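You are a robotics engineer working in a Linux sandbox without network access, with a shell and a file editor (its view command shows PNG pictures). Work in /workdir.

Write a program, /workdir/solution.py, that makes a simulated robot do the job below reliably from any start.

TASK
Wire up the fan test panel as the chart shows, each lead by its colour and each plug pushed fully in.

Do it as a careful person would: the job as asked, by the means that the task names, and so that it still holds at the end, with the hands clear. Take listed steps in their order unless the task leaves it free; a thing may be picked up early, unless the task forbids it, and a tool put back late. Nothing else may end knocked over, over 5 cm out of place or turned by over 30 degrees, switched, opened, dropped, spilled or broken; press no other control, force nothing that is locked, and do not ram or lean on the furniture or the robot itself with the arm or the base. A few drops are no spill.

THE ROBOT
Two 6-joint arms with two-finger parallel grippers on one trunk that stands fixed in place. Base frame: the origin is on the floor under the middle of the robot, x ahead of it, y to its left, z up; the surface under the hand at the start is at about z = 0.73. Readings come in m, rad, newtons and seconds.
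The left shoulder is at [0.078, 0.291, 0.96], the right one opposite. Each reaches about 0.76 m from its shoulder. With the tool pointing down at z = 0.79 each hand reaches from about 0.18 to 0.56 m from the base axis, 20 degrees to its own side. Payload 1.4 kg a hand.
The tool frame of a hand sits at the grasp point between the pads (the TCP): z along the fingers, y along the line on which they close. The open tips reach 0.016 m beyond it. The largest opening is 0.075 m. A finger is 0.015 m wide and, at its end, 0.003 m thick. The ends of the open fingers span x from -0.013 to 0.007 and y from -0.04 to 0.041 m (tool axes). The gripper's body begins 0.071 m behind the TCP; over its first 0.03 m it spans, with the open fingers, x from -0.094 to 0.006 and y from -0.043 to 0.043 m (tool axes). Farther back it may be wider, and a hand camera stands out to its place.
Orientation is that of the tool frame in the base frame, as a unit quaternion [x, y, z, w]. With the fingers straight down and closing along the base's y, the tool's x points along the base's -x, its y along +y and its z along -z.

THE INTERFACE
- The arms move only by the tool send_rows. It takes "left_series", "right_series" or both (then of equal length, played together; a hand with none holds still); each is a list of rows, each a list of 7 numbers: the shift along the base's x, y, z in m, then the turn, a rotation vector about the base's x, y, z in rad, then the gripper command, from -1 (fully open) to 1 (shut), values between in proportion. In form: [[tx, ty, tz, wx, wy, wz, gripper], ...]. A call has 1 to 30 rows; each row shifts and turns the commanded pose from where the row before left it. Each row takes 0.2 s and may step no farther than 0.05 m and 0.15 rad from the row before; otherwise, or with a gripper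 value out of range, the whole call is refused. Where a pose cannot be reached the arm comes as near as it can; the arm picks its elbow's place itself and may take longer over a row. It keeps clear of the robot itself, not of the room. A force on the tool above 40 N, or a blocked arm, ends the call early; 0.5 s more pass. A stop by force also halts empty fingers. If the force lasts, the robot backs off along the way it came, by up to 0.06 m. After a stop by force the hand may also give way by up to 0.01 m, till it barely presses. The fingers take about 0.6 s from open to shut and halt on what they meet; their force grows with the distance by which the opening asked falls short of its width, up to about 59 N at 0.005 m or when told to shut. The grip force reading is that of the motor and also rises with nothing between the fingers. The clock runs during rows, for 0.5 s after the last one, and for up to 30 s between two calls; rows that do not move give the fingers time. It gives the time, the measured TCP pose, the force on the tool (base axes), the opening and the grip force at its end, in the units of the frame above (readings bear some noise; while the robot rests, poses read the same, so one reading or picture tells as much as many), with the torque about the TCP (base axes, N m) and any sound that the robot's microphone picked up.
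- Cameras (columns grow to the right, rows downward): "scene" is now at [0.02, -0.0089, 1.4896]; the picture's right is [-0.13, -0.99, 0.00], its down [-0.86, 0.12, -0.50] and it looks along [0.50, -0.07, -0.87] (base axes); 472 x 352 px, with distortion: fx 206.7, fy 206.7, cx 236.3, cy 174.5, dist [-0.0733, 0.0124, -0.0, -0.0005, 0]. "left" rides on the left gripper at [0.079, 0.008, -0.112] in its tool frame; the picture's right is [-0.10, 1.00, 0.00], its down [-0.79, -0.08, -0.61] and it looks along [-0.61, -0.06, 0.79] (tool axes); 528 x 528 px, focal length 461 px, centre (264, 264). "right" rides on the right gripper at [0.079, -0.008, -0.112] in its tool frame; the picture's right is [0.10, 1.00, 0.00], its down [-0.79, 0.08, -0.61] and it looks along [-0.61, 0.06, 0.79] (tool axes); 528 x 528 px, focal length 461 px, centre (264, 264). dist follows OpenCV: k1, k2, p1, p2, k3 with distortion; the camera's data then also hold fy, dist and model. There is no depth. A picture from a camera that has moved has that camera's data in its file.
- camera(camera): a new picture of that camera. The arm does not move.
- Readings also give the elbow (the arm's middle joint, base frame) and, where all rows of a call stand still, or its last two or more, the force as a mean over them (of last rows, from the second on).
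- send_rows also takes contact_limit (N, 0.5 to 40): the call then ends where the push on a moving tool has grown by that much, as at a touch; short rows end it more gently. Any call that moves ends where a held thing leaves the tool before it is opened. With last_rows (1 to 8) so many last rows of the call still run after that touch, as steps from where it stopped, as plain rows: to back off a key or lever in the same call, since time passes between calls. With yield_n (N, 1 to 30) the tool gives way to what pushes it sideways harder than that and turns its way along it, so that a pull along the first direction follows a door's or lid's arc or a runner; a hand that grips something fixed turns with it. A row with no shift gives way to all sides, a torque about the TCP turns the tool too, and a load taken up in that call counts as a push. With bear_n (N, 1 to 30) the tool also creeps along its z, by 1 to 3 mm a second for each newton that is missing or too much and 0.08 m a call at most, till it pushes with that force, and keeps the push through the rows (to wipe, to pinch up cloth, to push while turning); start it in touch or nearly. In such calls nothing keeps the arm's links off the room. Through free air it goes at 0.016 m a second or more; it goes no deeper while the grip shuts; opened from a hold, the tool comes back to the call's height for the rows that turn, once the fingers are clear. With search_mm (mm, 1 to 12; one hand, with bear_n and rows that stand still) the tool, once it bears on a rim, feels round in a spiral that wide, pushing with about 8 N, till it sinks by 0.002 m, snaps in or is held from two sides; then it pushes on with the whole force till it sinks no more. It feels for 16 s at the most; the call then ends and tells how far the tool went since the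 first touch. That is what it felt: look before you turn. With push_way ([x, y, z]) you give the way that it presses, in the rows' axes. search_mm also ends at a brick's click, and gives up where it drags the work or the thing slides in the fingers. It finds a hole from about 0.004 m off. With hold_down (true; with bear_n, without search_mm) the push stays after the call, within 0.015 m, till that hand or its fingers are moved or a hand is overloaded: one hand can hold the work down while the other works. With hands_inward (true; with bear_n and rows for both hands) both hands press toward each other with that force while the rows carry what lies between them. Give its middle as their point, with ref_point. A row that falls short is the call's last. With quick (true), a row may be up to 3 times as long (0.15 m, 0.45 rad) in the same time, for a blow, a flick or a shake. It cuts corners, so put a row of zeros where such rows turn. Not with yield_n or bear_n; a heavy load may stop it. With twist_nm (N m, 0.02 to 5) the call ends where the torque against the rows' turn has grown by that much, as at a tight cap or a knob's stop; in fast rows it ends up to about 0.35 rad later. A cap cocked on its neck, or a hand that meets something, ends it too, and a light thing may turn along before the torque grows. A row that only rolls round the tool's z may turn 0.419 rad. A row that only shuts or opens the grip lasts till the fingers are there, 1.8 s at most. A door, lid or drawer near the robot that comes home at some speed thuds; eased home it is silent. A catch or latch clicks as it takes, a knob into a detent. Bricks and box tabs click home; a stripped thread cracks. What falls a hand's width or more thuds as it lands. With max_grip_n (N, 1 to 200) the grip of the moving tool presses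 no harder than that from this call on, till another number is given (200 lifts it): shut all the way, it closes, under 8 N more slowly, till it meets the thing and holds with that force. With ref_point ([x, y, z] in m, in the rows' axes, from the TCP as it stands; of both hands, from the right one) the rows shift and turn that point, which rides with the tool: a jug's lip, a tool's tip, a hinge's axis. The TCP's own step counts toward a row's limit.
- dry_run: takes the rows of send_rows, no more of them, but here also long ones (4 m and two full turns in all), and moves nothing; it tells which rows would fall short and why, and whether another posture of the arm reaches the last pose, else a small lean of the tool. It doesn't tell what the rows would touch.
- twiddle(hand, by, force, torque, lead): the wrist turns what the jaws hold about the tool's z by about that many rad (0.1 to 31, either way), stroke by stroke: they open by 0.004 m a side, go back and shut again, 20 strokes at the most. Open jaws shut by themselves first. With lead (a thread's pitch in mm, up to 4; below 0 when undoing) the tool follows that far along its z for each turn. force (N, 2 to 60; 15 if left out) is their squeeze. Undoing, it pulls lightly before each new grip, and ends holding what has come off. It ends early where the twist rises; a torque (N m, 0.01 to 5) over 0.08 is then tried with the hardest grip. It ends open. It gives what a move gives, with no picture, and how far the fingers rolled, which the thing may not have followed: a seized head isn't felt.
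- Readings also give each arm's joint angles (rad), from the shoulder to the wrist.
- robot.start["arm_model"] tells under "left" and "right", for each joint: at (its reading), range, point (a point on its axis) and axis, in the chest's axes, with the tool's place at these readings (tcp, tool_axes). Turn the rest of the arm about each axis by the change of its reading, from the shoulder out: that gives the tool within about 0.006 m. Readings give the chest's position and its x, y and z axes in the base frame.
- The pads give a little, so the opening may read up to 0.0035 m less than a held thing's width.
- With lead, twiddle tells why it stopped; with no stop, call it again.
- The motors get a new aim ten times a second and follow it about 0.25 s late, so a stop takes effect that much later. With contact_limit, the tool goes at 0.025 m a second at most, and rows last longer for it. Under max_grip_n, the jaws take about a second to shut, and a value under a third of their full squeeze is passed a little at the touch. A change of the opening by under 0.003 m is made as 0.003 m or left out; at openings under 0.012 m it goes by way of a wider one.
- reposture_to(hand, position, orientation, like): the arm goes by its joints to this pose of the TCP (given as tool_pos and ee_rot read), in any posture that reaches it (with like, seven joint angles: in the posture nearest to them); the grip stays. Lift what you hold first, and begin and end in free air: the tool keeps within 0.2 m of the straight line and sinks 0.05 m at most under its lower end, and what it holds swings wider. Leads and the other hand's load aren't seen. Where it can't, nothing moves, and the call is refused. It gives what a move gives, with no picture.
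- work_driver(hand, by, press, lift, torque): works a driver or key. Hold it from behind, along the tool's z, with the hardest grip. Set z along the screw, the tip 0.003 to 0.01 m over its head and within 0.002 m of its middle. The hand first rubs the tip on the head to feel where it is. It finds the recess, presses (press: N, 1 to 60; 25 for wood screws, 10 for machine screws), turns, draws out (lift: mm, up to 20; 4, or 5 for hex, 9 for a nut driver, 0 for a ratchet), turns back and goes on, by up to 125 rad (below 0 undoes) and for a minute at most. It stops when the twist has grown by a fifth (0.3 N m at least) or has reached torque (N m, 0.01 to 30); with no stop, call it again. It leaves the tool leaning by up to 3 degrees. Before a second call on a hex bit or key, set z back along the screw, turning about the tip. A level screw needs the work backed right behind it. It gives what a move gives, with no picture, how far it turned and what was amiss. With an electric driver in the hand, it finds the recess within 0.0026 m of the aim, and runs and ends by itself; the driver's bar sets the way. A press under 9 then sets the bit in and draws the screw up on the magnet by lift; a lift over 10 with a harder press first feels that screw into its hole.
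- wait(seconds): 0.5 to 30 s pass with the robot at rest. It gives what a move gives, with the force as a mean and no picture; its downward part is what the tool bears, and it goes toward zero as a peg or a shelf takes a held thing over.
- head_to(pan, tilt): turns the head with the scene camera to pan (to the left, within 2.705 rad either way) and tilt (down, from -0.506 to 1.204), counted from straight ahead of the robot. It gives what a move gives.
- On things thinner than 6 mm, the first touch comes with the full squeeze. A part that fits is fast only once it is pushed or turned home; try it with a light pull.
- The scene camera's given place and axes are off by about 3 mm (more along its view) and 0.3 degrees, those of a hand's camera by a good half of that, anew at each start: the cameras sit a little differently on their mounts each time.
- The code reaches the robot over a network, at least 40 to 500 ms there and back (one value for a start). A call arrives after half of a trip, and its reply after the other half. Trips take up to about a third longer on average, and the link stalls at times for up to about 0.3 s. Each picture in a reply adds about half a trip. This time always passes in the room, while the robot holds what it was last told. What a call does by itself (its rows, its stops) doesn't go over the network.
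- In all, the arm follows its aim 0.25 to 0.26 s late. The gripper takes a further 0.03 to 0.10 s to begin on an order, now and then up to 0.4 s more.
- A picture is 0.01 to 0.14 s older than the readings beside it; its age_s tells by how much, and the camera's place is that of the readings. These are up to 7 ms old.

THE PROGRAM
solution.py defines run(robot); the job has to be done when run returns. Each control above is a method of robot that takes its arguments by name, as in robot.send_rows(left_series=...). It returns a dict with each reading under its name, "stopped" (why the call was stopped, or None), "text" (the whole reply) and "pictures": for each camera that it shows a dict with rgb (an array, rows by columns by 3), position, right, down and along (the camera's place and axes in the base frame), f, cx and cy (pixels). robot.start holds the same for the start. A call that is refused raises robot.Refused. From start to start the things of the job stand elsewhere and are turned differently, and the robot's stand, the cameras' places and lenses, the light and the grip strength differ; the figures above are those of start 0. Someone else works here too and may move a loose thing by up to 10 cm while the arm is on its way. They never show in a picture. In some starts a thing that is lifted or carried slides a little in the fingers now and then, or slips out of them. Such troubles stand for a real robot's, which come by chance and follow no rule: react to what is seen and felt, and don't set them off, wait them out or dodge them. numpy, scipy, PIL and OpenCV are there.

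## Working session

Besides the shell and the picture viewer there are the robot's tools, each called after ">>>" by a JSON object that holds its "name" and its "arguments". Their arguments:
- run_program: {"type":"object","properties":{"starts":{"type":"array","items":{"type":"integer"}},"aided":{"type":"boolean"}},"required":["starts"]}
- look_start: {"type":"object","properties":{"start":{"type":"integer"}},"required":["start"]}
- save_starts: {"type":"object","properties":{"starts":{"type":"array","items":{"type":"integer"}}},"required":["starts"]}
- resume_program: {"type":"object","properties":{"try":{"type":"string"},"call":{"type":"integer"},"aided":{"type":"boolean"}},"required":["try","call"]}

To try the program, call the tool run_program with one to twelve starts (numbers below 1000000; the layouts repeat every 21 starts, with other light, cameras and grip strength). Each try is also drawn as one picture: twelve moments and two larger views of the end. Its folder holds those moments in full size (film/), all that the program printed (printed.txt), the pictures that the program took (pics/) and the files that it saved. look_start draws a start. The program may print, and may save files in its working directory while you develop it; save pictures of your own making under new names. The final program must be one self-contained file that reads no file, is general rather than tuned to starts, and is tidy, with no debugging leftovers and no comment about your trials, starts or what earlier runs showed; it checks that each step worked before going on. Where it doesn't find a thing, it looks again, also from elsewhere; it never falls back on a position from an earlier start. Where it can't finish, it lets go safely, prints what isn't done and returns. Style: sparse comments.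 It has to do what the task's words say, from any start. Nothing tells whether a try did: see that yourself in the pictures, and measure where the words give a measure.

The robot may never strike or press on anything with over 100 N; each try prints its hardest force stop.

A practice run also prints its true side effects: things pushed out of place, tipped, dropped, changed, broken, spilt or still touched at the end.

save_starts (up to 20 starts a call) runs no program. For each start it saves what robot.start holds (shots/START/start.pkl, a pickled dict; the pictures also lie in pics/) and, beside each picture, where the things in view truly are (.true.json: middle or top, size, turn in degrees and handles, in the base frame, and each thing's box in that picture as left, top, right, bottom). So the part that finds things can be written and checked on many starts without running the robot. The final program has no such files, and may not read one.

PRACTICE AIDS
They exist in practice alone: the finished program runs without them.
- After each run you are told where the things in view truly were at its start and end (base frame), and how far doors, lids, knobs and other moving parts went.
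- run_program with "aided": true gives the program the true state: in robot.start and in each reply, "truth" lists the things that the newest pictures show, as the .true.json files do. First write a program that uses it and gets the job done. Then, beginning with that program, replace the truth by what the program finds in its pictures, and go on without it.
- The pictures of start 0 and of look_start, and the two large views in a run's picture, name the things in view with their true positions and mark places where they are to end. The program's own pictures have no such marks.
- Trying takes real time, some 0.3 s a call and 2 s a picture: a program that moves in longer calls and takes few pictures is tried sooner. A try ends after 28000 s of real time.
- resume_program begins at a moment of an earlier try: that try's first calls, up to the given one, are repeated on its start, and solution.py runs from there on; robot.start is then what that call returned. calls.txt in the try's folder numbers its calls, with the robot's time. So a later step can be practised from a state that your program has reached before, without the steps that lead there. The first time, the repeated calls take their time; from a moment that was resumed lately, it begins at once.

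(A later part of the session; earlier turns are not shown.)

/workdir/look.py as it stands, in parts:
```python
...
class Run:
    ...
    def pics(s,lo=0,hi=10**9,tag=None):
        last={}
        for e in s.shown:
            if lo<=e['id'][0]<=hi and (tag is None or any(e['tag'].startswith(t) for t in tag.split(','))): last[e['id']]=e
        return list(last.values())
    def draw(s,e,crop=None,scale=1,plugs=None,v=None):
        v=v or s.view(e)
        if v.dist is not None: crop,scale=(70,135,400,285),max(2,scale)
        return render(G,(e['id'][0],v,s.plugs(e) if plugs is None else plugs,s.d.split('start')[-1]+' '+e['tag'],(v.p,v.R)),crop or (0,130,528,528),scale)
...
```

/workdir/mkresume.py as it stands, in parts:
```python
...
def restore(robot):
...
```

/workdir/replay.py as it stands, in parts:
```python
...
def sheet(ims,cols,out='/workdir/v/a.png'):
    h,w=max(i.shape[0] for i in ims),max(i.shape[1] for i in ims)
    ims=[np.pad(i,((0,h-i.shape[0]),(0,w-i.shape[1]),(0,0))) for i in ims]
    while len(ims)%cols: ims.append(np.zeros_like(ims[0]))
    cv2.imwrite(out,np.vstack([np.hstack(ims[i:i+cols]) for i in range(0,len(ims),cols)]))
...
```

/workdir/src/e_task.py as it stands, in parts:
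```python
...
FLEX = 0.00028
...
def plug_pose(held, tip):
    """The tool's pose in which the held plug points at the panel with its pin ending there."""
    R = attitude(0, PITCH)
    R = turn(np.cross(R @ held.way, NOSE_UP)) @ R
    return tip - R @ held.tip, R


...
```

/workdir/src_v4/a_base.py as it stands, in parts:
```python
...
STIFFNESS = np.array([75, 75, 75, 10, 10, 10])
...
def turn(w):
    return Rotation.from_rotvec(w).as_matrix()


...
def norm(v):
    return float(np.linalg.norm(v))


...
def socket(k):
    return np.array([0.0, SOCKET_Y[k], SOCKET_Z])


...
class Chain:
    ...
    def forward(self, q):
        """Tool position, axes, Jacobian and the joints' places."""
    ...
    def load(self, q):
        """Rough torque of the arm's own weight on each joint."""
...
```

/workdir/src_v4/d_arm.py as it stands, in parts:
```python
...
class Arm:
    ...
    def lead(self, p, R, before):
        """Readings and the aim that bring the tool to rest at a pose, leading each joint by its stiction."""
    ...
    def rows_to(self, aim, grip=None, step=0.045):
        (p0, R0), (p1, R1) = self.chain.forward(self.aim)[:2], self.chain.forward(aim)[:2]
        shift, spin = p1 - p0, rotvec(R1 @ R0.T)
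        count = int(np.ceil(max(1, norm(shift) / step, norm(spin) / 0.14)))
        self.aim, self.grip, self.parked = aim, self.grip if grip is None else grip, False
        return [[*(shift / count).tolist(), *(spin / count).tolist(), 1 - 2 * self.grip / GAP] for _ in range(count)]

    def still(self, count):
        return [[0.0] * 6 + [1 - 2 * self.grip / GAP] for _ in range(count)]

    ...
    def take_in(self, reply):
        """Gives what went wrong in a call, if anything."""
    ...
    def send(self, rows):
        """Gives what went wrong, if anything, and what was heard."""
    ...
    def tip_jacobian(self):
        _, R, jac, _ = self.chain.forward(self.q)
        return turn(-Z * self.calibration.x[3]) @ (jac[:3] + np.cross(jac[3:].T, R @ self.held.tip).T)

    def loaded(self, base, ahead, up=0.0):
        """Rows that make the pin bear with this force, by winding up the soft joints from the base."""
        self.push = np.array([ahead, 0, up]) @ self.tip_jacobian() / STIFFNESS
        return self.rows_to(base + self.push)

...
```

```bash
cd /workdir; cat > seg.sh <<'E'
# seg.sh RUN LO HI
awk -v lo=$2 -v hi=$3 '/^ +#[0-9]+ /{n=substr($1,2)+0} n>=lo&&n<=hi' runs/$1/notes.txt | grep -v -E '^(fits|reached|held|(left|right) look)' | sed -e 's/  */ /g' -e 's/\[ /[/g' | cut -c1-${W:-170}
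E
sh seg.sh 016_start2 112 134; echo; sh seg.sh 016_start2 500 535
```

```text
 #112 send_rows t=209.0 
 left at [-90.73 145.61 57.91] lag [-17.09 14.7 -4.69 -34.67 2.25 -20.49] F [-4.3 1. 0.6] w 11.500 
 #113 send_rows t=210.5 
 left at [-59.51 149.82 48.21] lag [-18.69 14.26 -2.52 -15.85 -3.64 -21.9 ] F [-7. 1.4 1.4] w 11.500 
 #114 camera t=None 
steer [-9.68 -5.9 -4.45] error [7.36 -1.68]
 #115 send_rows t=212.8 
 left at [-56.97 154.63 49.37] lag [-17.38 11.31 6.03 -25.96 8.19 -20.79] F [0.1 -0.1 0.4] w 11.500 
steer [-8.37 0.71 -3.35] error [0.67 -1.99]
 #116 send_rows t=213.9 
 left at [-57.02 154.63 49.21] lag [-17.61 10.95 6.13 -26.03 10.44 -20.79] F [-1.7 0. 0.8] w 11.500 
steer [-8.42 0.71 -3.52] error [0.67 -1.84]
 #117 send_rows t=215.0 
 left at [-56.52 156.62 49.56] lag [-16.59 11.44 5.82 -26.34 2.68 -20.75] F [-1.1 -1.3 -0.4] w 11.500 
steer [-7.9 3.08 -3.02] error [-1.75 -2.03]
 #118 send_rows t=216.1 
 left at [-56.94 156.31 48.2 ] lag [-14.14 14.06 6.06 -25.98 -3.39 -18.76] F [-0.4 -2. 1.4] w 11.500 
 #119 send_rows t=217.6 
 left at [-47.31 155.29 53.58] lag [-9.75 14.34 16.66 -1.64 -6.17 -18.84] F [-4. -1.3 0.7] w 11.500 
 #120 camera t=None 
touch [1.37 0.7 0.43]
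slide 1.367 0.426
 #121 send_rows t=221.9 
 left at [-41.86 153.55 54.34] lag [-7.34 -3.61 20.04 -23.62 -15.37 -11.47] F [0.6 -0.2 -0.1] w 11.500 
test 1 touched 1.367 tip [7.04 -1.25 1.34] False
 #122 send_rows t=225.8 
 left at [-40.19 152.86 54.87] lag [-10.83 1.19 14.75 -27.71 -16.11 -12.11] F [3.3 -1.5 0.6] w 11.500 
seat 23 tip [8.67 -2.02 1.69] 
 #123 send_rows t=228.1 stopped in row 8 (left hand): the force on the tool passed its limit at 40 N (the readings are from after the stop); the commanded pose is now the
TROUBLE stopped in row 8 (left hand): the force on the tool passed its limit at 40 N (the readings are from after the stop); the commanded pose is now the measured one []
 #124 reposture_to t=229.2 
 left at [-39.74 154.16 54.44] lag [-2.53 -0.38 -0.56 -0.3 1.84 0.06] F [-1.1 -0.4 -0.7] w 11.500 
seat 27 tip [9.27 -0.68 1.9 ] 
 #125 send_rows t=231.7 stopped in row 8 (left hand): the force on the tool passed its limit at 40 N (the readings are from after the stop); the commanded pose is now the
TROUBLE stopped in row 8 (left hand): the force on the tool passed its limit at 40 N (the readings are from after the stop); the commanded pose is now the measured one []
 #126 reposture_to t=232.8 
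 left at [-38.42 154.36 54.36] lag [-0.9 -0.62 -6.34 10.24 2.31 -0.03] F [-0.4 0.1 -0.2] w 11.500 
seat 31 tip [10.76 -0.76 2.63] 
 #127 send_rows t=235.4 stopped in row 9 (left hand): the force on the tool passed its limit at 40 N (the readings are from after the stop); the commanded pose is now the
TROUBLE stopped in row 9 (left hand): the force on the tool passed its limit at 40 N (the readings are from after the stop); the commanded pose is now the measured one []
 #128 reposture_to t=236.5 
 left at [-38. 154.87 54.67] lag [-2.55 -1.85 -2.05 4.94 -0.16 0.04] F [2.2 -0.3 -1. ] w 11.500 
seat 34 tip [11.31 -0.2 3.65] 
 #129 send_rows t=239.1 stopped in row 9 (left hand): the force on the tool passed its limit at 40 N (the readings are from after the stop); the commanded pose is now the
TROUBLE stopped in row 9 (left hand): the force on the tool passed its limit at 40 N (the readings are from after the stop); the commanded pose is now the measured one []
 #130 reposture_to t=240.3 
 left at [-37.59 154.91 54.61] lag [-0.53 -2.4 -3.84 2.53 4.18 -0.01] F [-2.3 -1.3 -1. ] w 11.500 
seat 34 tip [11.67 -0.37 3.35] 
RESULT 1 False
 #131 send_rows t=241.8 
 left at [-37.48 154.95 54.69] lag [-0.9 0.06 -0.74 1.52 -0.39 0.13] F [-1.6 0.4 0.4] w 23.800 
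 #132 send_rows t=243.6 
 left at [-59.52 156.09 97.18] lag [0.24 -16.21 -12.01 4.43 0.61 1.95] F [0.6 1. -4. ] w 23.800 
 #133 send_rows t=246.5 
 left at [-288.53 467.16 296.12] lag [-5.37 8.79 -13.04 6.72 -5.36 -6.73] F [-3.1 -3.5 -4.1] w 23.800 
 #134 camera t=None 
orange [-210. -388. 10. 0.63] [-222. -324. 180. 0.47]
blue [-162. -216. 30. 0.87] [-128. -276. 30. 0.85]
yellow [-92. 380. -20. 0.79] [-72. 446. -20. 0.65]
green [-172. 88. 60. 0.79] [-122. -184. 10. 0.73]
red [-104. 280. 0. 0.86] [-112. 212. 0. 0.83]

 #500 camera t=None 
gaps {'2': np.float64(-0.0), '3': np.float64(1.7), 'COM': np.float64(0.9)}
 #501 send_rows t=916.3 
 left at [-290.49 464.97 288.36] lag [-3.05 13.99 -30.43 28.97 -16.04 -11.89] F [-3.7 -3.7 -3.9] w 74.900 
 #502 send_rows t=919.7 
 right at [-136.14 -55.77 169.08] lag [5.75 12.48 18.98 -6.01 -8.79 6.74] F [-1.3 -0.3 1. ] w 74.900 
 #503 camera t=None 
gaps {'COM': np.float64(1.0), 'LOW': np.float64(0.2), 'MID': np.float64(0.4), 'HIGH': np.float64(-1.6)}
 #504 send_rows t=922.8 
 right at [-97.03 -176.63 164.5 ] lag [-1.81 -29.36 29.5 -16.45 -10.79 -4.81] F [5.6 1.8 0.7] w 74.900 
 #505 camera t=None 
gaps {'LOW': np.float64(0.3), 'HIGH': np.float64(-1.2), 'AUX': np.float64(-1.3), 'RUN': np.float64(-0.7), 'B': np.float64(-1.0)}
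 #506 send_rows t=926.2 
 right at [-98.61 -284.85 165.58] lag [-6.58 -15.04 10.37 -5.09 -8.67 -8.61] F [-0.1 -0.3 -0.2] w 74.900 
 #507 camera t=None 
gaps {'A': np.float64(3.5), 'B': np.float64(1.3)}
PUSH AGAIN 1 0.003
 #508 send_rows t=929.9 
 right at [-288.38 -475.8 288.66] lag [-3.82 -10.81 -11.75 6.08 -10.68 -2.93] F [-0.7 0.4 -3. ] w 74.900 
 #509 send_rows t=933.0 
 left at [-63.46 157.59 89.94] lag [0.55 11.87 -12.81 -11.02 -5.96 -2.73] F [-4.8 1.6 1.1] w 24.100 
 #510 camera t=None 
 #511 send_rows t=935.6 
 left at [-38.48 156.48 48.05] lag [-6.41 9.17 -13.46 -8.68 -12.03 -12.33] F [-7. 1.8 2.8] w 24.100 
 #512 send_rows t=936.7 
 left at [-36.96 156.2 49.1 ] lag [-2. -21.78 -6.16 -11.38 -12. -7.89] F [3. -1.1 -1.7] w 24.100 
 #513 send_rows t=938.0 
 left at [-37.07 155.91 48.64] lag [-3.82 -21.33 2.5 -10.28 -10.5 -5.7 ] F [-2.2 0.3 -1.2] w 24.100 
 #514 send_rows t=939.3 
 left at [-37.25 155.4 48.69] lag [-3.96 -20.98 2.38 -10.45 -7.16 -5.52] F [0.5 -1.2 -0.2] w 12.200 
 #515 send_rows t=941.7 stopped in row 8 (left hand): the force on the tool passed its limit at 40 N (the readings are from after the stop); the commanded pose is now the
TROUBLE stopped in row 8 (left hand): the force on the tool passed its limit at 40 N (the readings are from after the stop); the commanded pose is now the measured one []
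 #516 reposture_to t=942.9 
 left at [-37.35 155.2 48.69] lag [-2.43 0.35 -2.27 1.74 0.13 -0.02] F [1.6 -0.4 0.6] w 12.200 
seat 26 tip [10.7 0.15 0.74] 
 #517 send_rows t=945.5 stopped in row 8 (left hand): the force on the tool passed its limit at 40 N (the readings are from after the stop); the commanded pose is now the
TROUBLE stopped in row 8 (left hand): the force on the tool passed its limit at 40 N (the readings are from after the stop); the commanded pose is now the measured one []
 #518 reposture_to t=946.6 
 left at [-36.89 155.4 49.66] lag [-1.88 -1.59 -2.04 2.9 -0.05 0.02] F [0.8 -1.2 -0.8] w 12.200 
seat 31 tip [11.28 0.41 2.74] 
 #519 send_rows t=949.2 stopped in row 9 (left hand): the force on the tool passed its limit at 40 N (the readings are from after the stop); the commanded pose is now the
TROUBLE stopped in row 9 (left hand): the force on the tool passed its limit at 40 N (the readings are from after the stop); the commanded pose is now the measured one []
 #520 reposture_to t=950.3 
 left at [-36.79 155.29 49.43] lag [-1.79 -2.17 -5.56 8.66 1.92 0.04] F [0.5 -0.4 1.4] w 11.900 
seat 34 tip [11.45 0.35 3.26] 
 #521 send_rows t=951.7 
 left at [-36.66 155.23 49.77] lag [-0.33 0.37 0.04 -0.04 0.11 -0.02] F [0.6 -0.6 -0.4] w 24.100 
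 #522 send_rows t=953.5 
 left at [-56.89 155.99 92.9 ] lag [5.43 -21.84 -0.56 -2.03 4.59 6.52] F [-0.4 1. -3. ] w 24.100 
PUSH AGAIN 3 0.002
 #523 send_rows t=955.0 
 left at [-57.1 72.06 94.53] lag [-3.07 10.94 -10.22 5.45 6.95 5.47] F [-7.7 4.5 -0.3] w 24.100 
 #524 camera t=None 
 #525 send_rows t=957.8 
 left at [-35.84 75.08 51.22] lag [-5.64 16.24 -10.64 -5.7 -0.97 -5.61] F [-0.5 0.7 0.6] w 24.100 
 #526 send_rows t=959.1 
 left at [-35.86 74.69 50.91] lag [-4.68 15.7 -10.7 -4.59 4.08 -5.63] F [-3. 1.5 2.2] w 12.200 
 #527 send_rows t=961.6 stopped in row 8 (left hand): the force on the tool passed its limit at 40 N (the readings are from after the stop); the commanded pose is now the
TROUBLE stopped in row 8 (left hand): the force on the tool passed its limit at 40 N (the readings are from after the stop); the commanded pose is now the measured one []
 #528 reposture_to t=962.7 
 left at [-35.46 74.98 49.31] lag [-2.55 -1.02 0.05 0.04 1.18 -0.05] F [-1.9 0.8 0.4] w 12.200 snap
seat 26 tip [12.82 -0.45 -1.12] snap
 #529 send_rows t=964.3 
 left at [-35.38 74.93 49.58] lag [-1.08 0.39 -0.04 -0.13 -0.32 -1.91] F [-0.4 0.1 0.7] w 24.100 
 #530 send_rows t=966.1 
 left at [-56.31 76.52 93.67] lag [2.8 -15.67 -12.27 7.2 4.93 5.92] F [4.9 -2.2 -2.1] w 24.100 
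PUSH AGAIN A 0.003
 #531 send_rows t=969.6 
 left at [-289.68 464.15 296.54] lag [-2.76 12.47 -7.09 0.83 -7.19 -2.87] F [-3.6 -2.8 -3.6] w 24.100 
 #532 send_rows t=972.6 
 right at [-62.68 -265.53 85.94] lag [5.94 -8.85 11.83 -31.7 6.72 -0.62] F [-4.5 -0.8 2.3] w 24.100 
 #533 camera t=None 
 #534 send_rows t=975.4 
 right at [-37.25 -266.03 45.34] lag [-1.64 -6.22 8.09 -19.72 -1.23 -7.75] F [-5.9 0. 2.2] w 24.100 
 #535 send_rows t=976.5 
 right at [-36.48 -265.56 46.19] lag [6.01 -35.72 25.39 -25.32 3.68 -7.94] F [6.8 -0.3 -3.9] w 24.100 
```

```bash
cd /workdir; cat > g62.py <<'E'
import pickle,sys,re,numpy as np
n,lo,hi,col=sys.argv[1],int(sys.argv[2]),int(sys.argv[3]),sys.argv[4]
start,log=pickle.load(open(f'runs/{n}/log.pkl','rb'))
last=None
for i,(name,k,r) in enumerate(log,1):
    if lo<=i<=hi and isinstance(r,dict):
        t=[(np.round(np.array(x.get('middle'))*1000,1).tolist()) for x in r.get('truth') or [] if col in x.get('name','') and 'plug' in x.get('name','')]
        if name=='camera' and t!=last and t: print(i,t); last=t
        if r.get('heard'): print(i,r['heard'])
E
python3 g62.py 016_start2 155 600 green; python3 g62.py 016_start2 118 600 white | head -30; python3 - <<'E'
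import pickle
start,log=pickle.load(open('/workdir/runs/016_start2/log.pkl','rb'))
print(log[526][2]['text']); print(log[526][1]); print(log[522][2].get('truth')[:3])
E
```

```text
time: 961.6
left_tool_pos: [0.5184, 0.0751, 0.7814]
left_ee_rot: [-0.023, 0.953, -0.033, 0.3]
left_force: [-1.9, 0.8, -1.1]
left_ft_torque: [0.03, 0.2, -0.03]
left_gripper_width: 0.0122
left_finger_force: 52.8
left_joint angles: [0.492, 0.777, 0.0, 1.641, 0.15, 1.799, 0.469]
left_elbow: [0.241, 0.203, 1.1479]
right_tool_pos: [0.2682, -0.4719, 1.0159]
right_ee_rot: [0.002, 0.992, -0.002, 0.123]
right_force: [-0.8, 0.3, -0.5]
right_ft_torque: [-0.04, 0.03, 0.01]
right_gripper_width: 0.0749
right_finger_force: 0.0
right_joint angles: [-0.682, -0.047, 0.0, 1.712, 1.283, 1.421, -0.665]
right_elbow: [0.066, -0.305, 1.2241]
left joints allow a turn about the tool's z of: [2.618, -1.571]
chest position: [0.0001, 0.0, 0.96]
chest axes: [[1.0, 0.0, -0.0001], [0.0, 1.0, 0.0], [0.0001, 0.0, 1.0]]
head pan, tilt: [0.002, 0.902]
heard: snap
stops so far: 22, the hardest at 40 N
stopped in row 8 (left hand): the force on the tool passed its limit at 40 N (the readings are from after the stop); the commanded pose is now the measured one
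{'left_series': [[0.02429630434064985, 0.0025731901705961604, 0.029602237472665365, -0.03430861096248548, -0.12247998161365582, 0.04136195343323248, 1.0], [0.02429630434064985, 0.0025731901705961604, 0.029602237472665365, -0.03430861096248548, -0.12247998161365582, 0.04136195343323248, 1.0], [0.02429630434064985, 0.0025731901705961604, 0.029602237472665365, -0.03430861096248548, -0.12247998161365582, 0.04136195343323248, 1.0], [0.02429630434064985, 0.0025731901705961604, 0.029602237472665365, -0.03430861096248548, -0.12247998161365582, 0.04136195343323248, 1.0], [0.02429630434064985, 0.0025731901705961604, 0.029602237472665365, -0.03430861096248548, -0.12247998161365582, 0.04136195343323248, 1.0], [0.02429630434064985, 0.0025731901705961604, 0.029602237472665365, -0.03430861096248548, -0.12247998161365582, 0.04136195343323248, 1.0], [-0.002327489693235152, 0.00037258575579018904, -0.009652941892872247, 0.0096323815666008, 0.024222306935413957, -0.003702951675867595, 1.0], [-0.0038191398859761527, 0.0007029395382933679, -0.014353572384327551, 0.014284158385816509, 0.03640613179776107, -0.005501191281120551, 1.0], [-0.0042079412647347825, 0.0008737595344476823, -0.014189200524046264, 0.014089173236380604, 0.03649238791232252, -0.005429405026774662, 1.0], [-0.004590988687281028, 0.0010420550597763922, -0.014009994995476172, 0.013896892129074393, 0.03657744104031483, -0.005349357929253025, 1.0], [-0.004967762148957666, 0.0012075950550949899, -0.013816195749309368, 0.01370760744924929, 0.03666116124038591, -0.005261171526789583, 1.0], [-0.025125712380274324, -0.004934783868619308, -0.020523154340256755, 0.02479065237409081, 0.10200850920022338, -0.04233153401788632, 1.0], [-0.025125712380274324, -0.004934783868619308, -0.020523154340256755, 0.02479065237409081, 0.10200850920022338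, -0.04233153401788632, 1.0], [-0.025125712380274324, -0.004934783868619308, -0.020523154340256755, 0.02479065237409081, 0.10200850920022338, -0.04233153401788632, 1.0], [-0.025125712380274324, -0.004934783868619308, -0.020523154340256755, 0.02479065237409081, 0.10200850920022338, -0.04233153401788632, 1.0], [-0.025125712380274324, -0.004934783868619308, -0.020523154340256755, 0.02479065237409081, 0.10200850920022338, -0.04233153401788632, 1.0], [0.0, 0.0, 0.0, 0.0, 0.0, 0.0, 1.0]]}
[{'name': 'yellow test lead', 'centre': [0.436, 0.015, 0.763], 'corners': [[0.511, 0.115, 0.772], [0.379, 0.021, 0.737], [0.381, -0.008, 0.736], [0.511, -0.075, 0.772]], 'top_z': 0.774}, {'name': 'yellow test plug', 'centre': [0.536, 0.115, 0.772], 'size': [0.013, 0.013, 0.055], 'yaw': -89.0, 'tilt': 90, 'foot_top_z': [0.765, 0.779]}, {'name': 'red test lead', 'centre': [0.409, 0.252, 0.75], 'corners': [[0.511, 0.305, 0.772], [0.337, 0.284, 0.734], [0.338, 0.224, 0.734], [0.511, 0.195, 0.772]], 'top_z': 0.772}]Traceback (most recent call last):
  File "/workdir/g62.py", line 7, in <module>
    t=[(np.round(np.array(x.get('middle'))*1000,1).tolist()) for x in r.get('truth') or [] if col in x.get('name','') and 'plug' in x.get('name','')]
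                 ~~~~~~~~~~~~~~~~~~~~~~~~~^~~~~
TypeError: unsupported operand type(s) for *: 'NoneType' and 'int'
Traceback (most recent call last):
  File "/workdir/g62.py", line 7, in <module>
    t=[(np.round(np.array(x.get('middle'))*1000,1).tolist()) for x in r.get('truth') or [] if col in x.get('name','') and 'plug' in x.get('name','')]
                 ~~~~~~~~~~~~~~~~~~~~~~~~~^~~~~
TypeError: unsupported operand type(s) for *: 'NoneType' and 'int'
```

```bash
cd /workdir; sed -i "s/x.get('middle'))\*1000,1).tolist())/x.get('centre'))*1000).astype(int).tolist()+[x.get('tilt')])/" g62.py; python3 g62.py 016_start2 155 600 green | tr '\n' ';' | cut -c1-3000; echo; echo;  python3 g62.py 016_start2 118 600 white | tr '\n' ';'| cut -c1-2500
```

```text
170 [[534, 75, 773, 88], [440, -190, 738, 86]];178 [[534, 75, 773, 88], [447, -183, 806, 94]];185 [[534, 75, 773, 89], [441, -186, 739, 81]];187 [[534, 75, 773, 89], [442, -187, 737, 86]];193 [[534, 75, 773, 89], [425, -168, 802, 88]];196 [[534, 75, 773, 89], [514, -116, 767, 90]];202 [[534, 75, 773, 89], [524, -115, 772, 92]];207 snap;211 [[534, 75, 773, 89], [536, -115, 772, 89]];226 snap;246 snap;281 snap;286 [[534, 75, 772, 89], [536, -115, 772, 89]];304 [[534, 75, 772, 90], [536, -115, 772, 89]];306 snap;372 snap;377 [[534, 75, 772, 89], [536, -115, 772, 89]];379 [[534, 75, 772, 89]];398 snap;402 [[534, 75, 772, 89], [536, -115, 772, 90]];490 snap;527 snap;533 [[534, 75, 772, 90], [536, -115, 772, 90]];538 snap;597 [[533, 75, 772, 90], [536, -115, 772, 90]];


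120 [[524, 155, 771, 92], [536, -34, 772, 90]];134 [[534, 155, 772, 89], [536, -34, 772, 90]];207 snap;222 [[536, -34, 772, 90]];226 snap;230 [[534, 155, 772, 89], [536, -34, 772, 90]];232 [[536, -34, 772, 90]];238 [[534, 155, 772, 89], [536, -34, 772, 90]];246 snap;252 [[536, -34, 772, 90]];264 [[534, 155, 772, 90], [536, -34, 772, 90]];281 snap;286 [[536, -34, 772, 90]];306 snap;314 [[534, 155, 772, 90], [536, -34, 772, 90]];316 [[536, -34, 772, 90]];372 snap;390 [[534, 155, 772, 90], [536, -34, 772, 90]];398 snap;490 snap;500 [[536, -34, 772, 90]];510 [[534, 155, 772, 90], [536, -34, 772, 90]];524 [[534, 155, 772, 89], [536, -35, 772, 90]];527 snap;538 snap;574 [[536, -35, 772, 90]];584 [[534, 155, 772, 89], [536, -35, 772, 90]];
```

```bash
cd /workdir; cat mkresume.py; cat x6.py | head -40; cat > g63.py <<'E'
import re,glob,collections
for d in sorted(glob.glob('runs/01[456]_*'),key=lambda d:(int(d.split('start')[1]),d)):
    out=[];cur='';stop=''
    for l in open(d+'/notes.txt'):
        w=l.split()
        if not w: continue
        if w[0].startswith('#') and w[1]=='send_rows':
            m=re.search(r'stopped in row (\d+)',l); stop='!'+m[1] if m else ''
        if w[0]=='test': cur='T' if w[-1]=='True' else 't'; cur+=stop
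        if w[0]=='seat': cur+=' '+w[1]+stop
        if w[0]=='RESULT': out.append((cur.split()[-1] if w[2]=='True' and len(cur.split())<3 else '('+cur+(')' if w[2]=='True' else ' NO)')))
    print(d[5:],*out)
E
python3 g63.py
```

```text
"""python3 mkresume.py RUN:CALL[,RUN:CALL...] extra.py -> solution.py with the job's state at those calls built in"""
from replay import *
import base64,zlib,copy
def plain(o):
    if type(o).__name__ in('Plug','Lettering'): return ('obj',type(o).__name__,plain(o.__dict__))
    if isinstance(o,dict): return {k:plain(v) for k,v in o.items()}
    if isinstance(o,(list,tuple)): return type(o)(plain(v) for v in o)
    return copy.deepcopy(o)
def state(name,N):
    cache=f'/workdir/v/state_{name}_{N}.pkl'
    if os.path.exists(cache): return pickle.load(open(cache,'rb'))
    d='/workdir/runs/'+name; rb=Fake(d,N); G=load(open(d+'/solution.py').read().split('import pickle as _pickle')[0],rb,True); out={}; jobs=[]
    init=G['Bench'].__init__
    def new(self,r): init(self,r); jobs.append(self)
    G['Bench'].__init__=new
    def hook(fn):
        old=getattr(G['Arm'],fn)
        def f(self,*a,**k):
            r=old(self,*a,**k)
            if rb.n==N:
                j=jobs[0]; skip=('robot','chain','chains','calibration','arms')
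                out.update(job=plain({k:v for k,v in j.__dict__.items() if k not in skip}),cal=plain({k:v for k,v in j.calibration.__dict__.items() if k not in skip}),
                           arms=[plain({k:v for k,v in a.__dict__.items() if k not in skip}) for a in j.arms],model=rb.start['arm_model'],chest=rb.start['chest position'])
            return r
        setattr(G['Arm'],fn,f)
    hook('send'); hook('look')
    try: G['run'](rb)
    except End: pass
    out['key']=np.r_[rb.log[N-1][2]['left_tool_pos'],rb.log[N-1][2]['right_tool_pos']]
    pickle.dump(out,open(cache,'wb')); return out
RESTORE='''
import base64 as _b, zlib as _z, pickle as _p
def restore(robot):
    def live(o):
        if isinstance(o, tuple) and len(o) == 3 and isinstance(o[0], str) and o[0] == 'obj':
            x = object.__new__(globals()[o[1]]); x.__dict__.update(live(o[2])); return x
        if isinstance(o, dict): return {k: live(v) for k, v in o.items()}
        if isinstance(o, (list, tuple)): return type(o)(live(v) for v in o)
        return o
    key = np.r_[robot.start['left_tool_pos'], robot.start['right_tool_pos']]
    s = min(_p.loads(_z.decompress(_b.b64decode(_STATES))), key=lambda s: norm(s['key'] - key)); print('state off by', norm(s['key'] - key))
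    robot.start['arm_model'], robot.start['chest position'] = s['model'], s['chest']
    job = Wiring(robot); job.__dict__.update(live(s['job'])); job.calibration.__dict__.update(live(s['cal']))
    for arm, own in zip(job.arms, s['arms']): arm.__dict__.update(live(own))
    return job
'''
if __name__=='__main__':
    states=[state(a.split(':')[0],int(a.split(':')[1])) for a in sys.argv[1].split(',')]
    open('/workdir/v/restore.py','w').write('_STATES = %r\n'%base64.b64encode(zlib.compress(pickle.dumps(states))).decode()+RESTORE)
    s=build.source(['/workdir/v/restore.py',sys.argv[2]])+open('/workdir/harness.py').read(); compile(s,'s','exec'); open('/workdir/solution.py','w').write(s); print(len(s))
def run(robot):
    job = Wiring(robot)
    job.together([arm.rows_to(job.rest_joints(arm), grip=0) for arm in job.arms])
    job.calibration.x[:4] = 0.55, 0, 0.73, 0
    held = Plug('red', np.array([-0.019, 0, 0.027]), np.array([-0.83, 0, 0.56]))
    for arm, k in ((0, 8), (0, 2), (1, 11), (1, 6)):
        arm = job.arms[arm]; arm.held = held; job.use(arm)
        up = Z * 0.03
        poses = [(p + up - 0.012 * X, R) for p, R in job.approach(arm, k)]
        def go(rows, tag):
            q0, t0 = arm.q, arm.tip
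            arm.send(rows)
            print(arm.side, k, '%-9s' % tag, 'dq', ((arm.q - q0) * 1000).round(1), 'lag', (arm.lag * 1000).round(1), 'tip', ((arm.tip - t0) * 1000).round(1))
        def nudge(j, d, tag):
            aim = arm.aim.copy(); aim[j] += d / 1000
            go(arm.rows_to(aim), tag); go(arm.still(1), '')
        arm.move((np.array([-0.2, 0.3 * arm.sign, 0.2]), attitude(0, 0.3)), (poses[0][0] + [-0.04, 0, 0.03], poses[0][1]))
        go(arm.rows(*poses, step=0.03), 'approach')
        print('   off', ((arm.pose[0] - poses[-1][0]) * 1000).round(1), 'q', arm.q.round(2), 'load', arm.chain.load(arm.q).round(1))
        for _ in range(3): go(arm.still(1), '')
        for _ in range(3): nudge(1, 3, 'sh+3')
        for _ in range(3): nudge(2, -4, 'el-4')
        for d in (8, 8, -8, -8, -8): nudge(4, d, 'wy%+d' % d)
        for _ in range(2):
            for f in (1.0, 0.0):
                base = arm.aim - arm.push; arm.push = arm.tip_jacobian()[0] / STIFFNESS * f
                go(arm.rows_to(base + arm.push), 'F%.0f' % f); go(arm.still(1), '')
        for _ in range(5): nudge(1, -8, 'sh-8')
        arm.move((poses[0][0] + [-0.04, 0, 0.03], poses[0][1]), (np.array([-0.2, 0.3 * arm.sign, 0.2]), attitude(0, 0.3)))
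        arm.held = None
014_start0 23 23 23 23 23 23 23 23 23!7 23 23 T 23
015_start0 23 23 23 23 23 23 23 23 T 23 23 23 (t 23 27!8) 23
014_start1 23 23 23 23 23 23 23 23 (t 23 27!8 31!8 34!9 34!9 NO) T (t 23 27!9) 23 23
015_start1 23 23 23 23 23 T 23 23 23 23 (t 23 27!8 31!9) 23 23 23
014_start2 23 T (t 23 27!8 31!8) 23 23 23 (t 23!7 27!9 31!8 34!9 34!9 NO) 23!7 23 (t 23 27!9) (t 23!8 27!9 31!9 34!9) 23 23
016_start2 (t 23 27!9) 23!8 (t 23 27!8) (t 23 27!8 31!8 34!9 34!9 NO) (t 23 27!8 31!8 34!9 34!8 NO) 23 23 23 (t 23 27!8 31!8) T 23 23 (t 23 27!8 31!9 34!9 34!9 NO) (t 23 27!8)
014_start3 T 23 T 23 23 23 23 23 23 23 23 T 23 23
016_start3 23!7 23 T 23 T 23!7 T 23 23 23 23 23!7 23 23
014_start4 23!7 23 (t 23 27) T 23 (t 23 27!8) 23!7 23 23!7 23 23 23 (t 23!8 27!8) (t 23!7 27!8 31!8 34!9)
016_start4 23 (t 23 27!9) 23!7 23 23!7 T 23 T T 23 23 23 23!7 23
014_start5 23 23 23 23 23 (t 23 27!7) 23 23 23 23 23 23 23 23
016_start5 23 23 T 23 T 23 23 23 23 23 23 23 23 23
014_start6 23 23 23 T 23 23 23 T 23 23 23 23 (t 23 27!8 31!8 34!9)
016_start6 23 23 23 T 23 T 23 23 (t 23 27!6) 23 23 23 T 23
014_start7 23 23 23 23 23 23 23 23 23 (t 23 27) 23 23 23 23
015_start7 23 23 23 23 23 23 23 23 23 23 23 (t 23 27!9) 23 23
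014_start8 23 23 T 23 T T T T 23 23 23 23 (t 23 NO) (t 23!8 NO) (t 23!8 27!9 31!9 34!9 34!9 NO)
015_start8 23 T T 23 T 23 T T 23 23!7 23!6 23 23 23
014_start9 23 23 23 23 23 T 23 23 23 23 23 23 23
016_start9 23 23 23 T 23 23 23 23 23 23 23 23 23 23
014_start10 23 23 23 23 T 23 23 (t 23!8 27!9 31!9 34!9 34!9 NO) T 23 (t 23!7 27!9) 23 23
016_start10 23 23 23 23 23 (t 23 27) 23 23 23 (t 23 27!9) (t 23 27 31!7 34!8 34!8) 23 23 (t 23 27)
014_start11 23 (t 23 27!8) 23 23 23 23 (t 23!7 27!8 31!9) 23 23 23 (t 23 27) (t 23 27) 23 (t 23 27 31!9)
016_start11 (t 23 27!7 NO) (t 23 27!8) 23 (t 23 27!10) 23 23 23 23 23 23 23 23 23 23 23
016_start12 23 23 23 23!8 23!7 23 23 (t 23 27!8 NO) T 23 T 23 23 23
016_start13 (t 23 27) 23 (t 23!8 27!9) 23 23 23 23 (t 23 27!7) 23 23 23 23 23 23
016_start14 23 (t 23 27!8) T T (t 23!8 27!8 31!9 34!9 34!9 NO) 23 23 23 23 (t 23 27!9 31!9 34!9 34!9 NO) 23 23 23
016_start15 23 23 23!7 (t 23 27!9) 23 23 23 23 23 T 23!7 (t 23 27!9) 23!7 23
```

```bash
cd /workdir; cat > x7.py <<'E'
def run(robot):
    job = restore(robot); arm = job.arms[0]; k = 3
    def truth():
        r = robot.camera(camera='left')
        return [(np.round(np.array(x['centre']) * 1000).tolist(), x['tilt'], x['yaw']) for x in r.get('truth') or [] if x['name'] == 'white test plug' and x['centre'][1] > 0.1]
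    for force, share in ((8, 0), (14, 0), (18, 0), (18, .1), (18, .2), (21, .2), (21, .1), (21, 0), (23, 0), (23, .1), (23, .2), (25, .2), (25, .1), (25, 0), (27, 0), (27, .1), (27, .2), (29, .1), (31, .1)):
        base = arm.lead(*plug_pose(arm.held, socket(k) + X * (0.01 + FLEX * force)), arm.q)[0]
        trouble, heard = arm.send(arm.loaded(base, force, -share * force) + arm.still(3))
        print(force, share, 'F', arm.force, round(norm(arm.force), 1), 'tip', ((arm.tip - socket(k)) * 1000).round(1), 'lag', (arm.lag * 1000).round(), heard, bool(trouble), truth())
        if trouble or heard: break
E
python3 mkresume.py 016_start2:122 x7.py; sed -n 120,124p runs/016_start2/calls.txt | cut -c1-150
```

```text
replay ends at 122 send_rows
1404833
120 218.0 s camera
121 221.9 s send_rows
122 225.8 s send_rows
123 228.1 s send_rows
124 229.2 s reposture_to
```

>>> {"name": "resume_program", "arguments": {"try": "016_start2", "call": 122, "aided": true}}

```text
start 2: the program ran to its end; ended at 233 s after 5 calls; force stops 3, the hardest at 40 N; side effects: ft white lead a is still touched; ft white lead is still touched; picture: runs/017_start2/film.png
truly, at the start (base frame, m): yellow test lead middle [0.346, 0.46, 0.733]; yellow test plug middle [0.48, 0.452, 0.736], turned -108.0 degrees; yellow test plug middle [0.46, 0.387, 0.736], turned -108.0 degrees; red test lead middle [0.316, 0.264, 0.733]; red test plug middle [0.449, 0.288, 0.736], turned -94.0 degrees; red test plug middle [0.444, 0.22, 0.736], turned -94.0 degrees; green test lead middle [0.266, 0.125, 0.734]; green test plug middle [0.401, 0.137, 0.736], turned -100.0 degrees; green test plug middle [0.39, 0.07, 0.736], turned -102.0 degrees; black test lead middle [0.347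, 0.082, 0.733]; black test plug middle [0.482, 0.069, 0.736], turned -110.0 degrees; black test plug middle [0.458, 0.006, 0.736], turned -110.0 degrees; white test lead middle [0.35, -0.074, 0.733]; white test plug middle [0.479, -0.033, 0.736], turned -87.0 degrees; white test plug middle [0.482, -0.101, 0.736], turned -87.0 degrees; blue test lead middle [0.3, -0.278, 0.733]
truly, at the end (base frame, m): yellow test lead middle [0.346, 0.46, 0.733]; yellow test plug middle [0.46, 0.387, 0.736], turned -108.0 degrees; red test lead middle [0.316, 0.264, 0.733]; red test plug middle [0.449, 0.288, 0.736], turned -94.0 degrees; red test plug middle [0.444, 0.22, 0.736], turned -94.0 degrees; green test lead middle [0.311, -0.077, 0.734]; green test plug middle [0.387, 0.098, 0.736], turned -34.0 degrees; green test plug middle [0.443, -0.172, 0.737], turned -81.0 degrees; black test lead middle [0.411, -0.231, 0.75]; black test plug middle [0.536, -0.195, 0.772], turned -90.0 degrees; black test plug middle [0.535, -0.305, 0.772], turned -90.0 degrees; white test lead middle [0.503, 0.102, 0.775]; white test plug middle [0.533, 0.155, 0.773], turned -90.0 degrees; white test plug middle [0.536, -0.035, 0.772], turned -91.0 degrees; blue test lead middle [0.3, -0.278, 0.733]; blue test plug middle [0.405, -0.205, 0.736], turned -61.0 degrees
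state off by 0.0004999999999999505
8 0 F [-8.5  0.2 -0.7] 8.5 tip [11.3 -0.2  3.1] lag [ -8.   7.   6. -18. -18. -14.]  False [([533.0, 155.0, 773.0], 88, -90.0)]
14 0 F [ 0.1  0.7 -0.1] 0.7 tip [9.  0.5 1.1] lag [-1.  1. -2.  0. -0.  0.]  True [([533.0, 155.0, 773.0], 88, -90.0)]
```

```bash
cd /workdir; cat runs/017_start2/notes.txt | cut -c1-250; python3 - <<'E'
import pickle,numpy as np
np.set_printoptions(suppress=True,precision=4,linewidth=200)
start,log=pickle.load(open('/workdir/runs/017_start2/log.pkl','rb'))
for n,k,r in log:
    if n=='send_rows': print(np.array(k['left_series'])); print([l for l in r['text'].split('\n') if not l.startswith(('right','chest','head'))])
E
```

```text
   #1 send_rows t=227.7 
      left at [-37.63 154.43  55.9 ] lag [ -7.53   6.55   5.75 -17.6  -17.72 -13.69] F [-8.5  0.2 -0.7] w 11.500 
   #2 camera t=None 
   #3 send_rows t=230.7 stopped in row 5 (left hand): the arm was blocked; the commanded pose is now the measured one
TROUBLE stopped in row 5 (left hand): the arm was blocked; the commanded pose is now the measured one []
   #4 reposture_to t=231.8 
      left at [-39.85 155.14  54.46] lag [-0.81  0.68 -1.56  0.15 -0.43  0.1 ] F [ 0.1  0.7 -0.1] w 11.500 
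   #5 camera t=None 
[[ 0.0249 -0.0007  0.0197 -0.0189 -0.1008  0.0201  1.    ]
 [ 0.0249 -0.0007  0.0197 -0.0189 -0.1008  0.0201  1.    ]
 [ 0.      0.      0.      0.      0.      0.      1.    ]
 [ 0.      0.      0.      0.      0.      0.      1.    ]
 [ 0.      0.      0.      0.      0.      0.      1.    ]]
['time: 227.7', 'left_tool_pos: [0.5168, 0.1551, 0.7874]', 'left_ee_rot: [-0.024, 0.952, -0.015, 0.305]', 'left_force: [-8.5, 0.2, -0.7]', 'left_mean force: [-8.6, 0.32, -1.02]', 'left_ft_torque: [-0.03, -0.02, 0.02]', 'left_gripper_width: 0.0115', 'left_finger_force: 53.3', 'left_joint angles: [0.34, 0.661, 0.0, 1.831, 0.051, 1.752, 0.333]', 'left_elbow: [0.232, 0.2391, 1.168]', "left joints allow a turn about the tool's z of: [2.443, -1.745]", 'stops so far: 3, the hardest at 40 N']
[[ 0.0184  0.0006  0.02   -0.0173 -0.0852  0.0185  1.    ]
 [ 0.0184  0.0006  0.02   -0.0173 -0.0852  0.0185  1.    ]
 [ 0.      0.      0.      0.      0.      0.      1.    ]
 [ 0.      0.      0.      0.      0.      0.      1.    ]
 [ 0.      0.      0.      0.      0.      0.      1.    ]]
['time: 230.7', 'left_tool_pos: [0.5147, 0.1546, 0.7863]', 'left_ee_rot: [-0.021, 0.953, -0.015, 0.3]', 'left_force: [-0.1, 0.0, -3.4]', 'left_mean force: [-14.71, 0.3, -1.04]', 'left_ft_torque: [0.09, 0.1, 0.0]', 'left_gripper_width: 0.0115', 'left_finger_force: 52.6', 'left_joint angles: [0.342, 0.663, 0.0, 1.829, 0.061, 1.751, 0.333]', 'left_elbow: [0.232, 0.2391, 1.168]', "left joints allow a turn about the tool's z of: [2.443, -1.745]", 'stops so far: 4, the hardest at 40 N', 'stopped in row 5 (left hand): the arm was blocked; the commanded pose is now the measured one']
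```

```bash
cd /workdir; cat > x7.py <<'E'
def run(robot):
    job = restore(robot); arm = job.arms[0]; k = 3
    def truth():
        r = robot.camera(camera='left')
        return [(np.round(np.array(x['centre']) * 1000).tolist(), x['tilt'], x['yaw']) for x in r.get('truth') or [] if x['name'] == 'white test plug' and x['centre'][1] > 0.1]
    for top in (20, 24, 27, 30, 33, 36):
        rows = []
        for force in np.arange(top - 12, top + 0.1, 1.0):
            base = arm.lead(*plug_pose(arm.held, socket(k) + X * (0.01 + FLEX * force)), arm.q)[0]
            rows += arm.loaded(base, force, -0.08 * force)
        rows += arm.still(4)
        r = robot.send_rows(left_series=rows)
        print(top, len(rows), r.get('left_mean force'), r['stopped'], r.get('heard'))
        arm.take_in(r)
        print('   tip', ((arm.tip - socket(k)) * 1000).round(1), truth())
        if r.get('heard'): break
E
python3 mkresume.py 016_start2:122 x7.py
```

```text
1404828
```

>>> {"name": "resume_program", "arguments": {"try": "016_start2", "call": 122, "aided": true}}

```text
start 2: the program ran to its end; ended at 260 s after 18 calls; force stops 1, the hardest at 40 N; side effects: ft white lead a is still touched; ft white lead is still touched; picture: runs/018_start2/film.png
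truly, at the start (base frame, m): yellow test lead middle [0.346, 0.46, 0.733]; yellow test plug middle [0.48, 0.452, 0.736], turned -108.0 degrees; yellow test plug middle [0.46, 0.387, 0.736], turned -108.0 degrees; red test lead middle [0.316, 0.264, 0.733]; red test plug middle [0.449, 0.288, 0.736], turned -94.0 degrees; red test plug middle [0.444, 0.22, 0.736], turned -94.0 degrees; green test lead middle [0.266, 0.125, 0.734]; green test plug middle [0.401, 0.137, 0.736], turned -100.0 degrees; green test plug middle [0.39, 0.07, 0.736], turned -102.0 degrees; black test lead middle [0.347, 0.082, 0.733]; black test plug middle [0.482, 0.069, 0.736], turned -110.0 degrees; black test plug middle [0.458, 0.006, 0.736], turned -110.0 degrees; white test lead middle [0.35, -0.074, 0.733]; white test plug middle [0.479, -0.033, 0.736], turned -87.0 degrees; white test plug middle [0.482, -0.101, 0.736], turned -87.0 degrees; blue test lead middle [0.3, -0.278, 0.733]
truly, at the end (base frame, m): yellow test lead middle [0.346, 0.46, 0.733]; yellow test plug middle [0.46, 0.387, 0.736], turned -108.0 degrees; red test lead middle [0.316, 0.264, 0.733]; red test plug middle [0.449, 0.288, 0.736], turned -94.0 degrees; red test plug middle [0.444, 0.22, 0.736], turned -94.0 degrees; green test lead middle [0.311, -0.077, 0.734]; green test plug middle [0.387, 0.098, 0.736], turned -34.0 degrees; green test plug middle [0.443, -0.172, 0.737], turned -81.0 degrees; black test lead middle [0.411, -0.231, 0.75]; black test plug middle [0.536, -0.195, 0.772], turned -90.0 degrees; black test plug middle [0.535, -0.305, 0.772], turned -90.0 degrees; white test lead middle [0.503, 0.103, 0.775]; white test plug middle [0.534, 0.155, 0.773], turned -90.0 degrees; white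 test plug middle [0.536, -0.035, 0.772], turned -91.0 degrees; blue test lead middle [0.3, -0.278, 0.733]; blue test plug middle [0.405, -0.205, 0.736], turned -61.0 degrees
state off by 0.0004999999999999505
20 18 [-23.3, 1.24, -0.09] stopped in row 18 (left hand): the arm was blocked; the commanded pose is now the measured one None
   tip [ 8.9 -0.3  1. ] [([533.0, 155.0, 773.0], 88, -90.0)]
24 19 [-31.02, 1.16, 2.5] stopped in row 19 (left hand): the arm was blocked; the commanded pose is now the measured one None
   tip [ 9.1 -0.3  1.1] [([533.0, 155.0, 773.0], 88, -90.0)]
27 20 None stopped in row 17 (left hand): the arm was blocked; the commanded pose is now the measured one None
   tip [ 9.3 -0.6  0.6] [([534.0, 155.0, 773.0], 88, -90.0)]
30 20 None stopped in row 14 (left hand): the arm was blocked; the commanded pose is now the measured one None
   tip [ 9.4 -0.8  0.7] [([534.0, 155.0, 773.0], 88, -90.0)]
33 21 None stopped in row 11 (left hand): the arm was blocked; the commanded pose is now the measured one None
   tip [ 9.4 -0.4  0.6] [([534.0, 155.0, 773.0], 88, -90.0)]
36 22 None stopped in row 9 (left hand): the force on the tool passed its limit at 40 N (the readings are from after the stop); the commanded pose is now the measured one None
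   tip [ 9.5 -0.5  0.6] [([534.0, 155.0, 773.0], 88, -90.0)]
```

```bash
cd /workdir; cat > x7.py <<'E'
def wrench_rows(arm, k, force, fy, fz, my, mz, roll):
    p, R = plug_pose(arm.held, socket(k) + X * (0.01 + FLEX * force))
    T = turn(X * roll); p, R = socket(k) + T @ (p - socket(k)), T @ R
    base = arm.lead(p, R, arm.q)[0]
    jac = arm.chain.forward(arm.q)[2]
    arm.push = (np.array([force, fy, fz]) @ arm.tip_jacobian() + np.array([0, my, mz]) @ jac[3:]) / STIFFNESS
    return arm.rows_to(base + arm.push)
def run(robot):
    job = restore(robot); arm = job.arms[0]; k = 3
    def truth():
        r = robot.camera(camera='left')
        return [(np.round(np.array(x['centre']) * 1000).tolist(), x['tilt'], x['yaw']) for x in r.get('truth') or [] if x['name'] == 'white test plug' and x['centre'][1] > 0.1]
    wave = [0.5, 1, 0.5, 0, -0.5, -1, -0.5, 0]
    F = 22
    V = {'fy': [(F, 4 * w, -2, 0, 0, 0) for w in wave], 'mz': [(F, 0, -2, 0, 0.4 * w, 0) for w in wave],
         'roll': [(F, 0, -2, 0, 0, 0.2 * w) for w in wave], 'my': [(F, 0, -2, 0.4 * w, 0, 0) for w in wave],
         'fz': [(F, 0, -2 + 6 * w, 0, 0, 0) for w in wave]}
    for name in ORDER:
        rows = wrench_rows(arm, k, F - 2, 0, -2, 0, 0, 0)
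        for v in V[name]: rows += wrench_rows(arm, k, *v)
        rows += wrench_rows(arm, k, 1, 0, 0, 0, 0, 0) + arm.still(1)
        trouble, heard = arm.send(rows)
        print(name, len(rows), trouble, heard, 'tip', ((arm.tip - socket(k)) * 1000).round(1), truth())
        if heard: break
ORDER = 'fy mz roll my fz'.split()
E
python3 mkresume.py 016_start2:122 x7.py
```

```text
1405423
```

>>> {"name": "resume_program", "arguments": {"try": "016_start2", "call": 122, "aided": true}}

```text
start 2: the program ran to its end; ended at 252 s after 10 calls; force stops 0; side effects: ft white lead a is still touched; ft white lead is still touched; picture: runs/019_start2/film.png
truly, at the start (base frame, m): yellow test lead middle [0.346, 0.46, 0.733]; yellow test plug middle [0.48, 0.452, 0.736], turned -108.0 degrees; yellow test plug middle [0.46, 0.387, 0.736], turned -108.0 degrees; red test lead middle [0.316, 0.264, 0.733]; red test plug middle [0.449, 0.288, 0.736], turned -94.0 degrees; red test plug middle [0.444, 0.22, 0.736], turned -94.0 degrees; green test lead middle [0.266, 0.125, 0.734]; green test plug middle [0.401, 0.137, 0.736], turned -100.0 degrees; green test plug middle [0.39, 0.07, 0.736], turned -102.0 degrees; black test lead middle [0.347, 0.082, 0.733]; black test plug middle [0.482, 0.069, 0.736], turned -110.0 degrees; black test plug middle [0.458, 0.006, 0.736], turned -110.0 degrees; white test lead middle [0.35, -0.074, 0.733]; white test plug middle [0.479, -0.033, 0.736], turned -87.0 degrees; white test plug middle [0.482, -0.101, 0.736], turned -87.0 degrees; blue test lead middle [0.3, -0.278, 0.733]
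truly, at the end (base frame, m): yellow test lead middle [0.346, 0.46, 0.733]; yellow test plug middle [0.46, 0.387, 0.736], turned -108.0 degrees; red test lead middle [0.316, 0.264, 0.733]; red test plug middle [0.449, 0.288, 0.736], turned -94.0 degrees; red test plug middle [0.444, 0.22, 0.736], turned -94.0 degrees; green test lead middle [0.311, -0.077, 0.734]; green test plug middle [0.387, 0.098, 0.736], turned -34.0 degrees; green test plug middle [0.443, -0.172, 0.737], turned -81.0 degrees; black test lead middle [0.411, -0.231, 0.75]; black test plug middle [0.536, -0.195, 0.772], turned -90.0 degrees; black test plug middle [0.535, -0.305, 0.772], turned -90.0 degrees; white test lead middle [0.504, 0.103, 0.775]; white test plug middle [0.534, 0.155, 0.773], turned -89.0 degrees; white test plug middle [0.536, -0.034, 0.772], turned -91.0 degrees; blue test lead middle [0.3, -0.278, 0.733]; blue test plug middle [0.405, -0.205, 0.736], turned -61.0 degrees
state off by 0.0004999999999999505
fy 18 None  tip [ 9.1 -1.2  1. ] [([533.0, 155.0, 773.0], 88, -90.0)]
mz 18 None  tip [ 9.2 -1.3  1.3] [([533.0, 155.0, 773.0], 88, -89.0)]
roll 18 None  tip [ 9.1 -3.6  1. ] [([534.0, 155.0, 773.0], 89, -89.0)]
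my 18 None  tip [ 9.8 -1.4  0.6] [([534.0, 155.0, 773.0], 88, -89.0)]
fz 19 None  tip [10.1 -0.8  0.6] [([534.0, 155.0, 773.0], 89, -89.0)]
```

```bash
cd /workdir; python3 - <<'E'
from look import *
r=Run('016_start2')
es=[e for e in r.pics(100,600) if e['id'][0] in (120,134,154,155,156,168,426,427,428,510,524,533,597)]
print([(e['id'],e['tag']) for e in es])
ims=[cv2.resize(r.draw(e),(528,398)) for e in es[:9]]; sheet(ims,3)
E
```

```text
[((120, 'left'), 'held'), ((134, 'scene'), 'scene'), ((510, 'left'), ''), ((524, 'left'), ''), ((533, 'right'), ''), ((597, 'scene'), 'end')]
```

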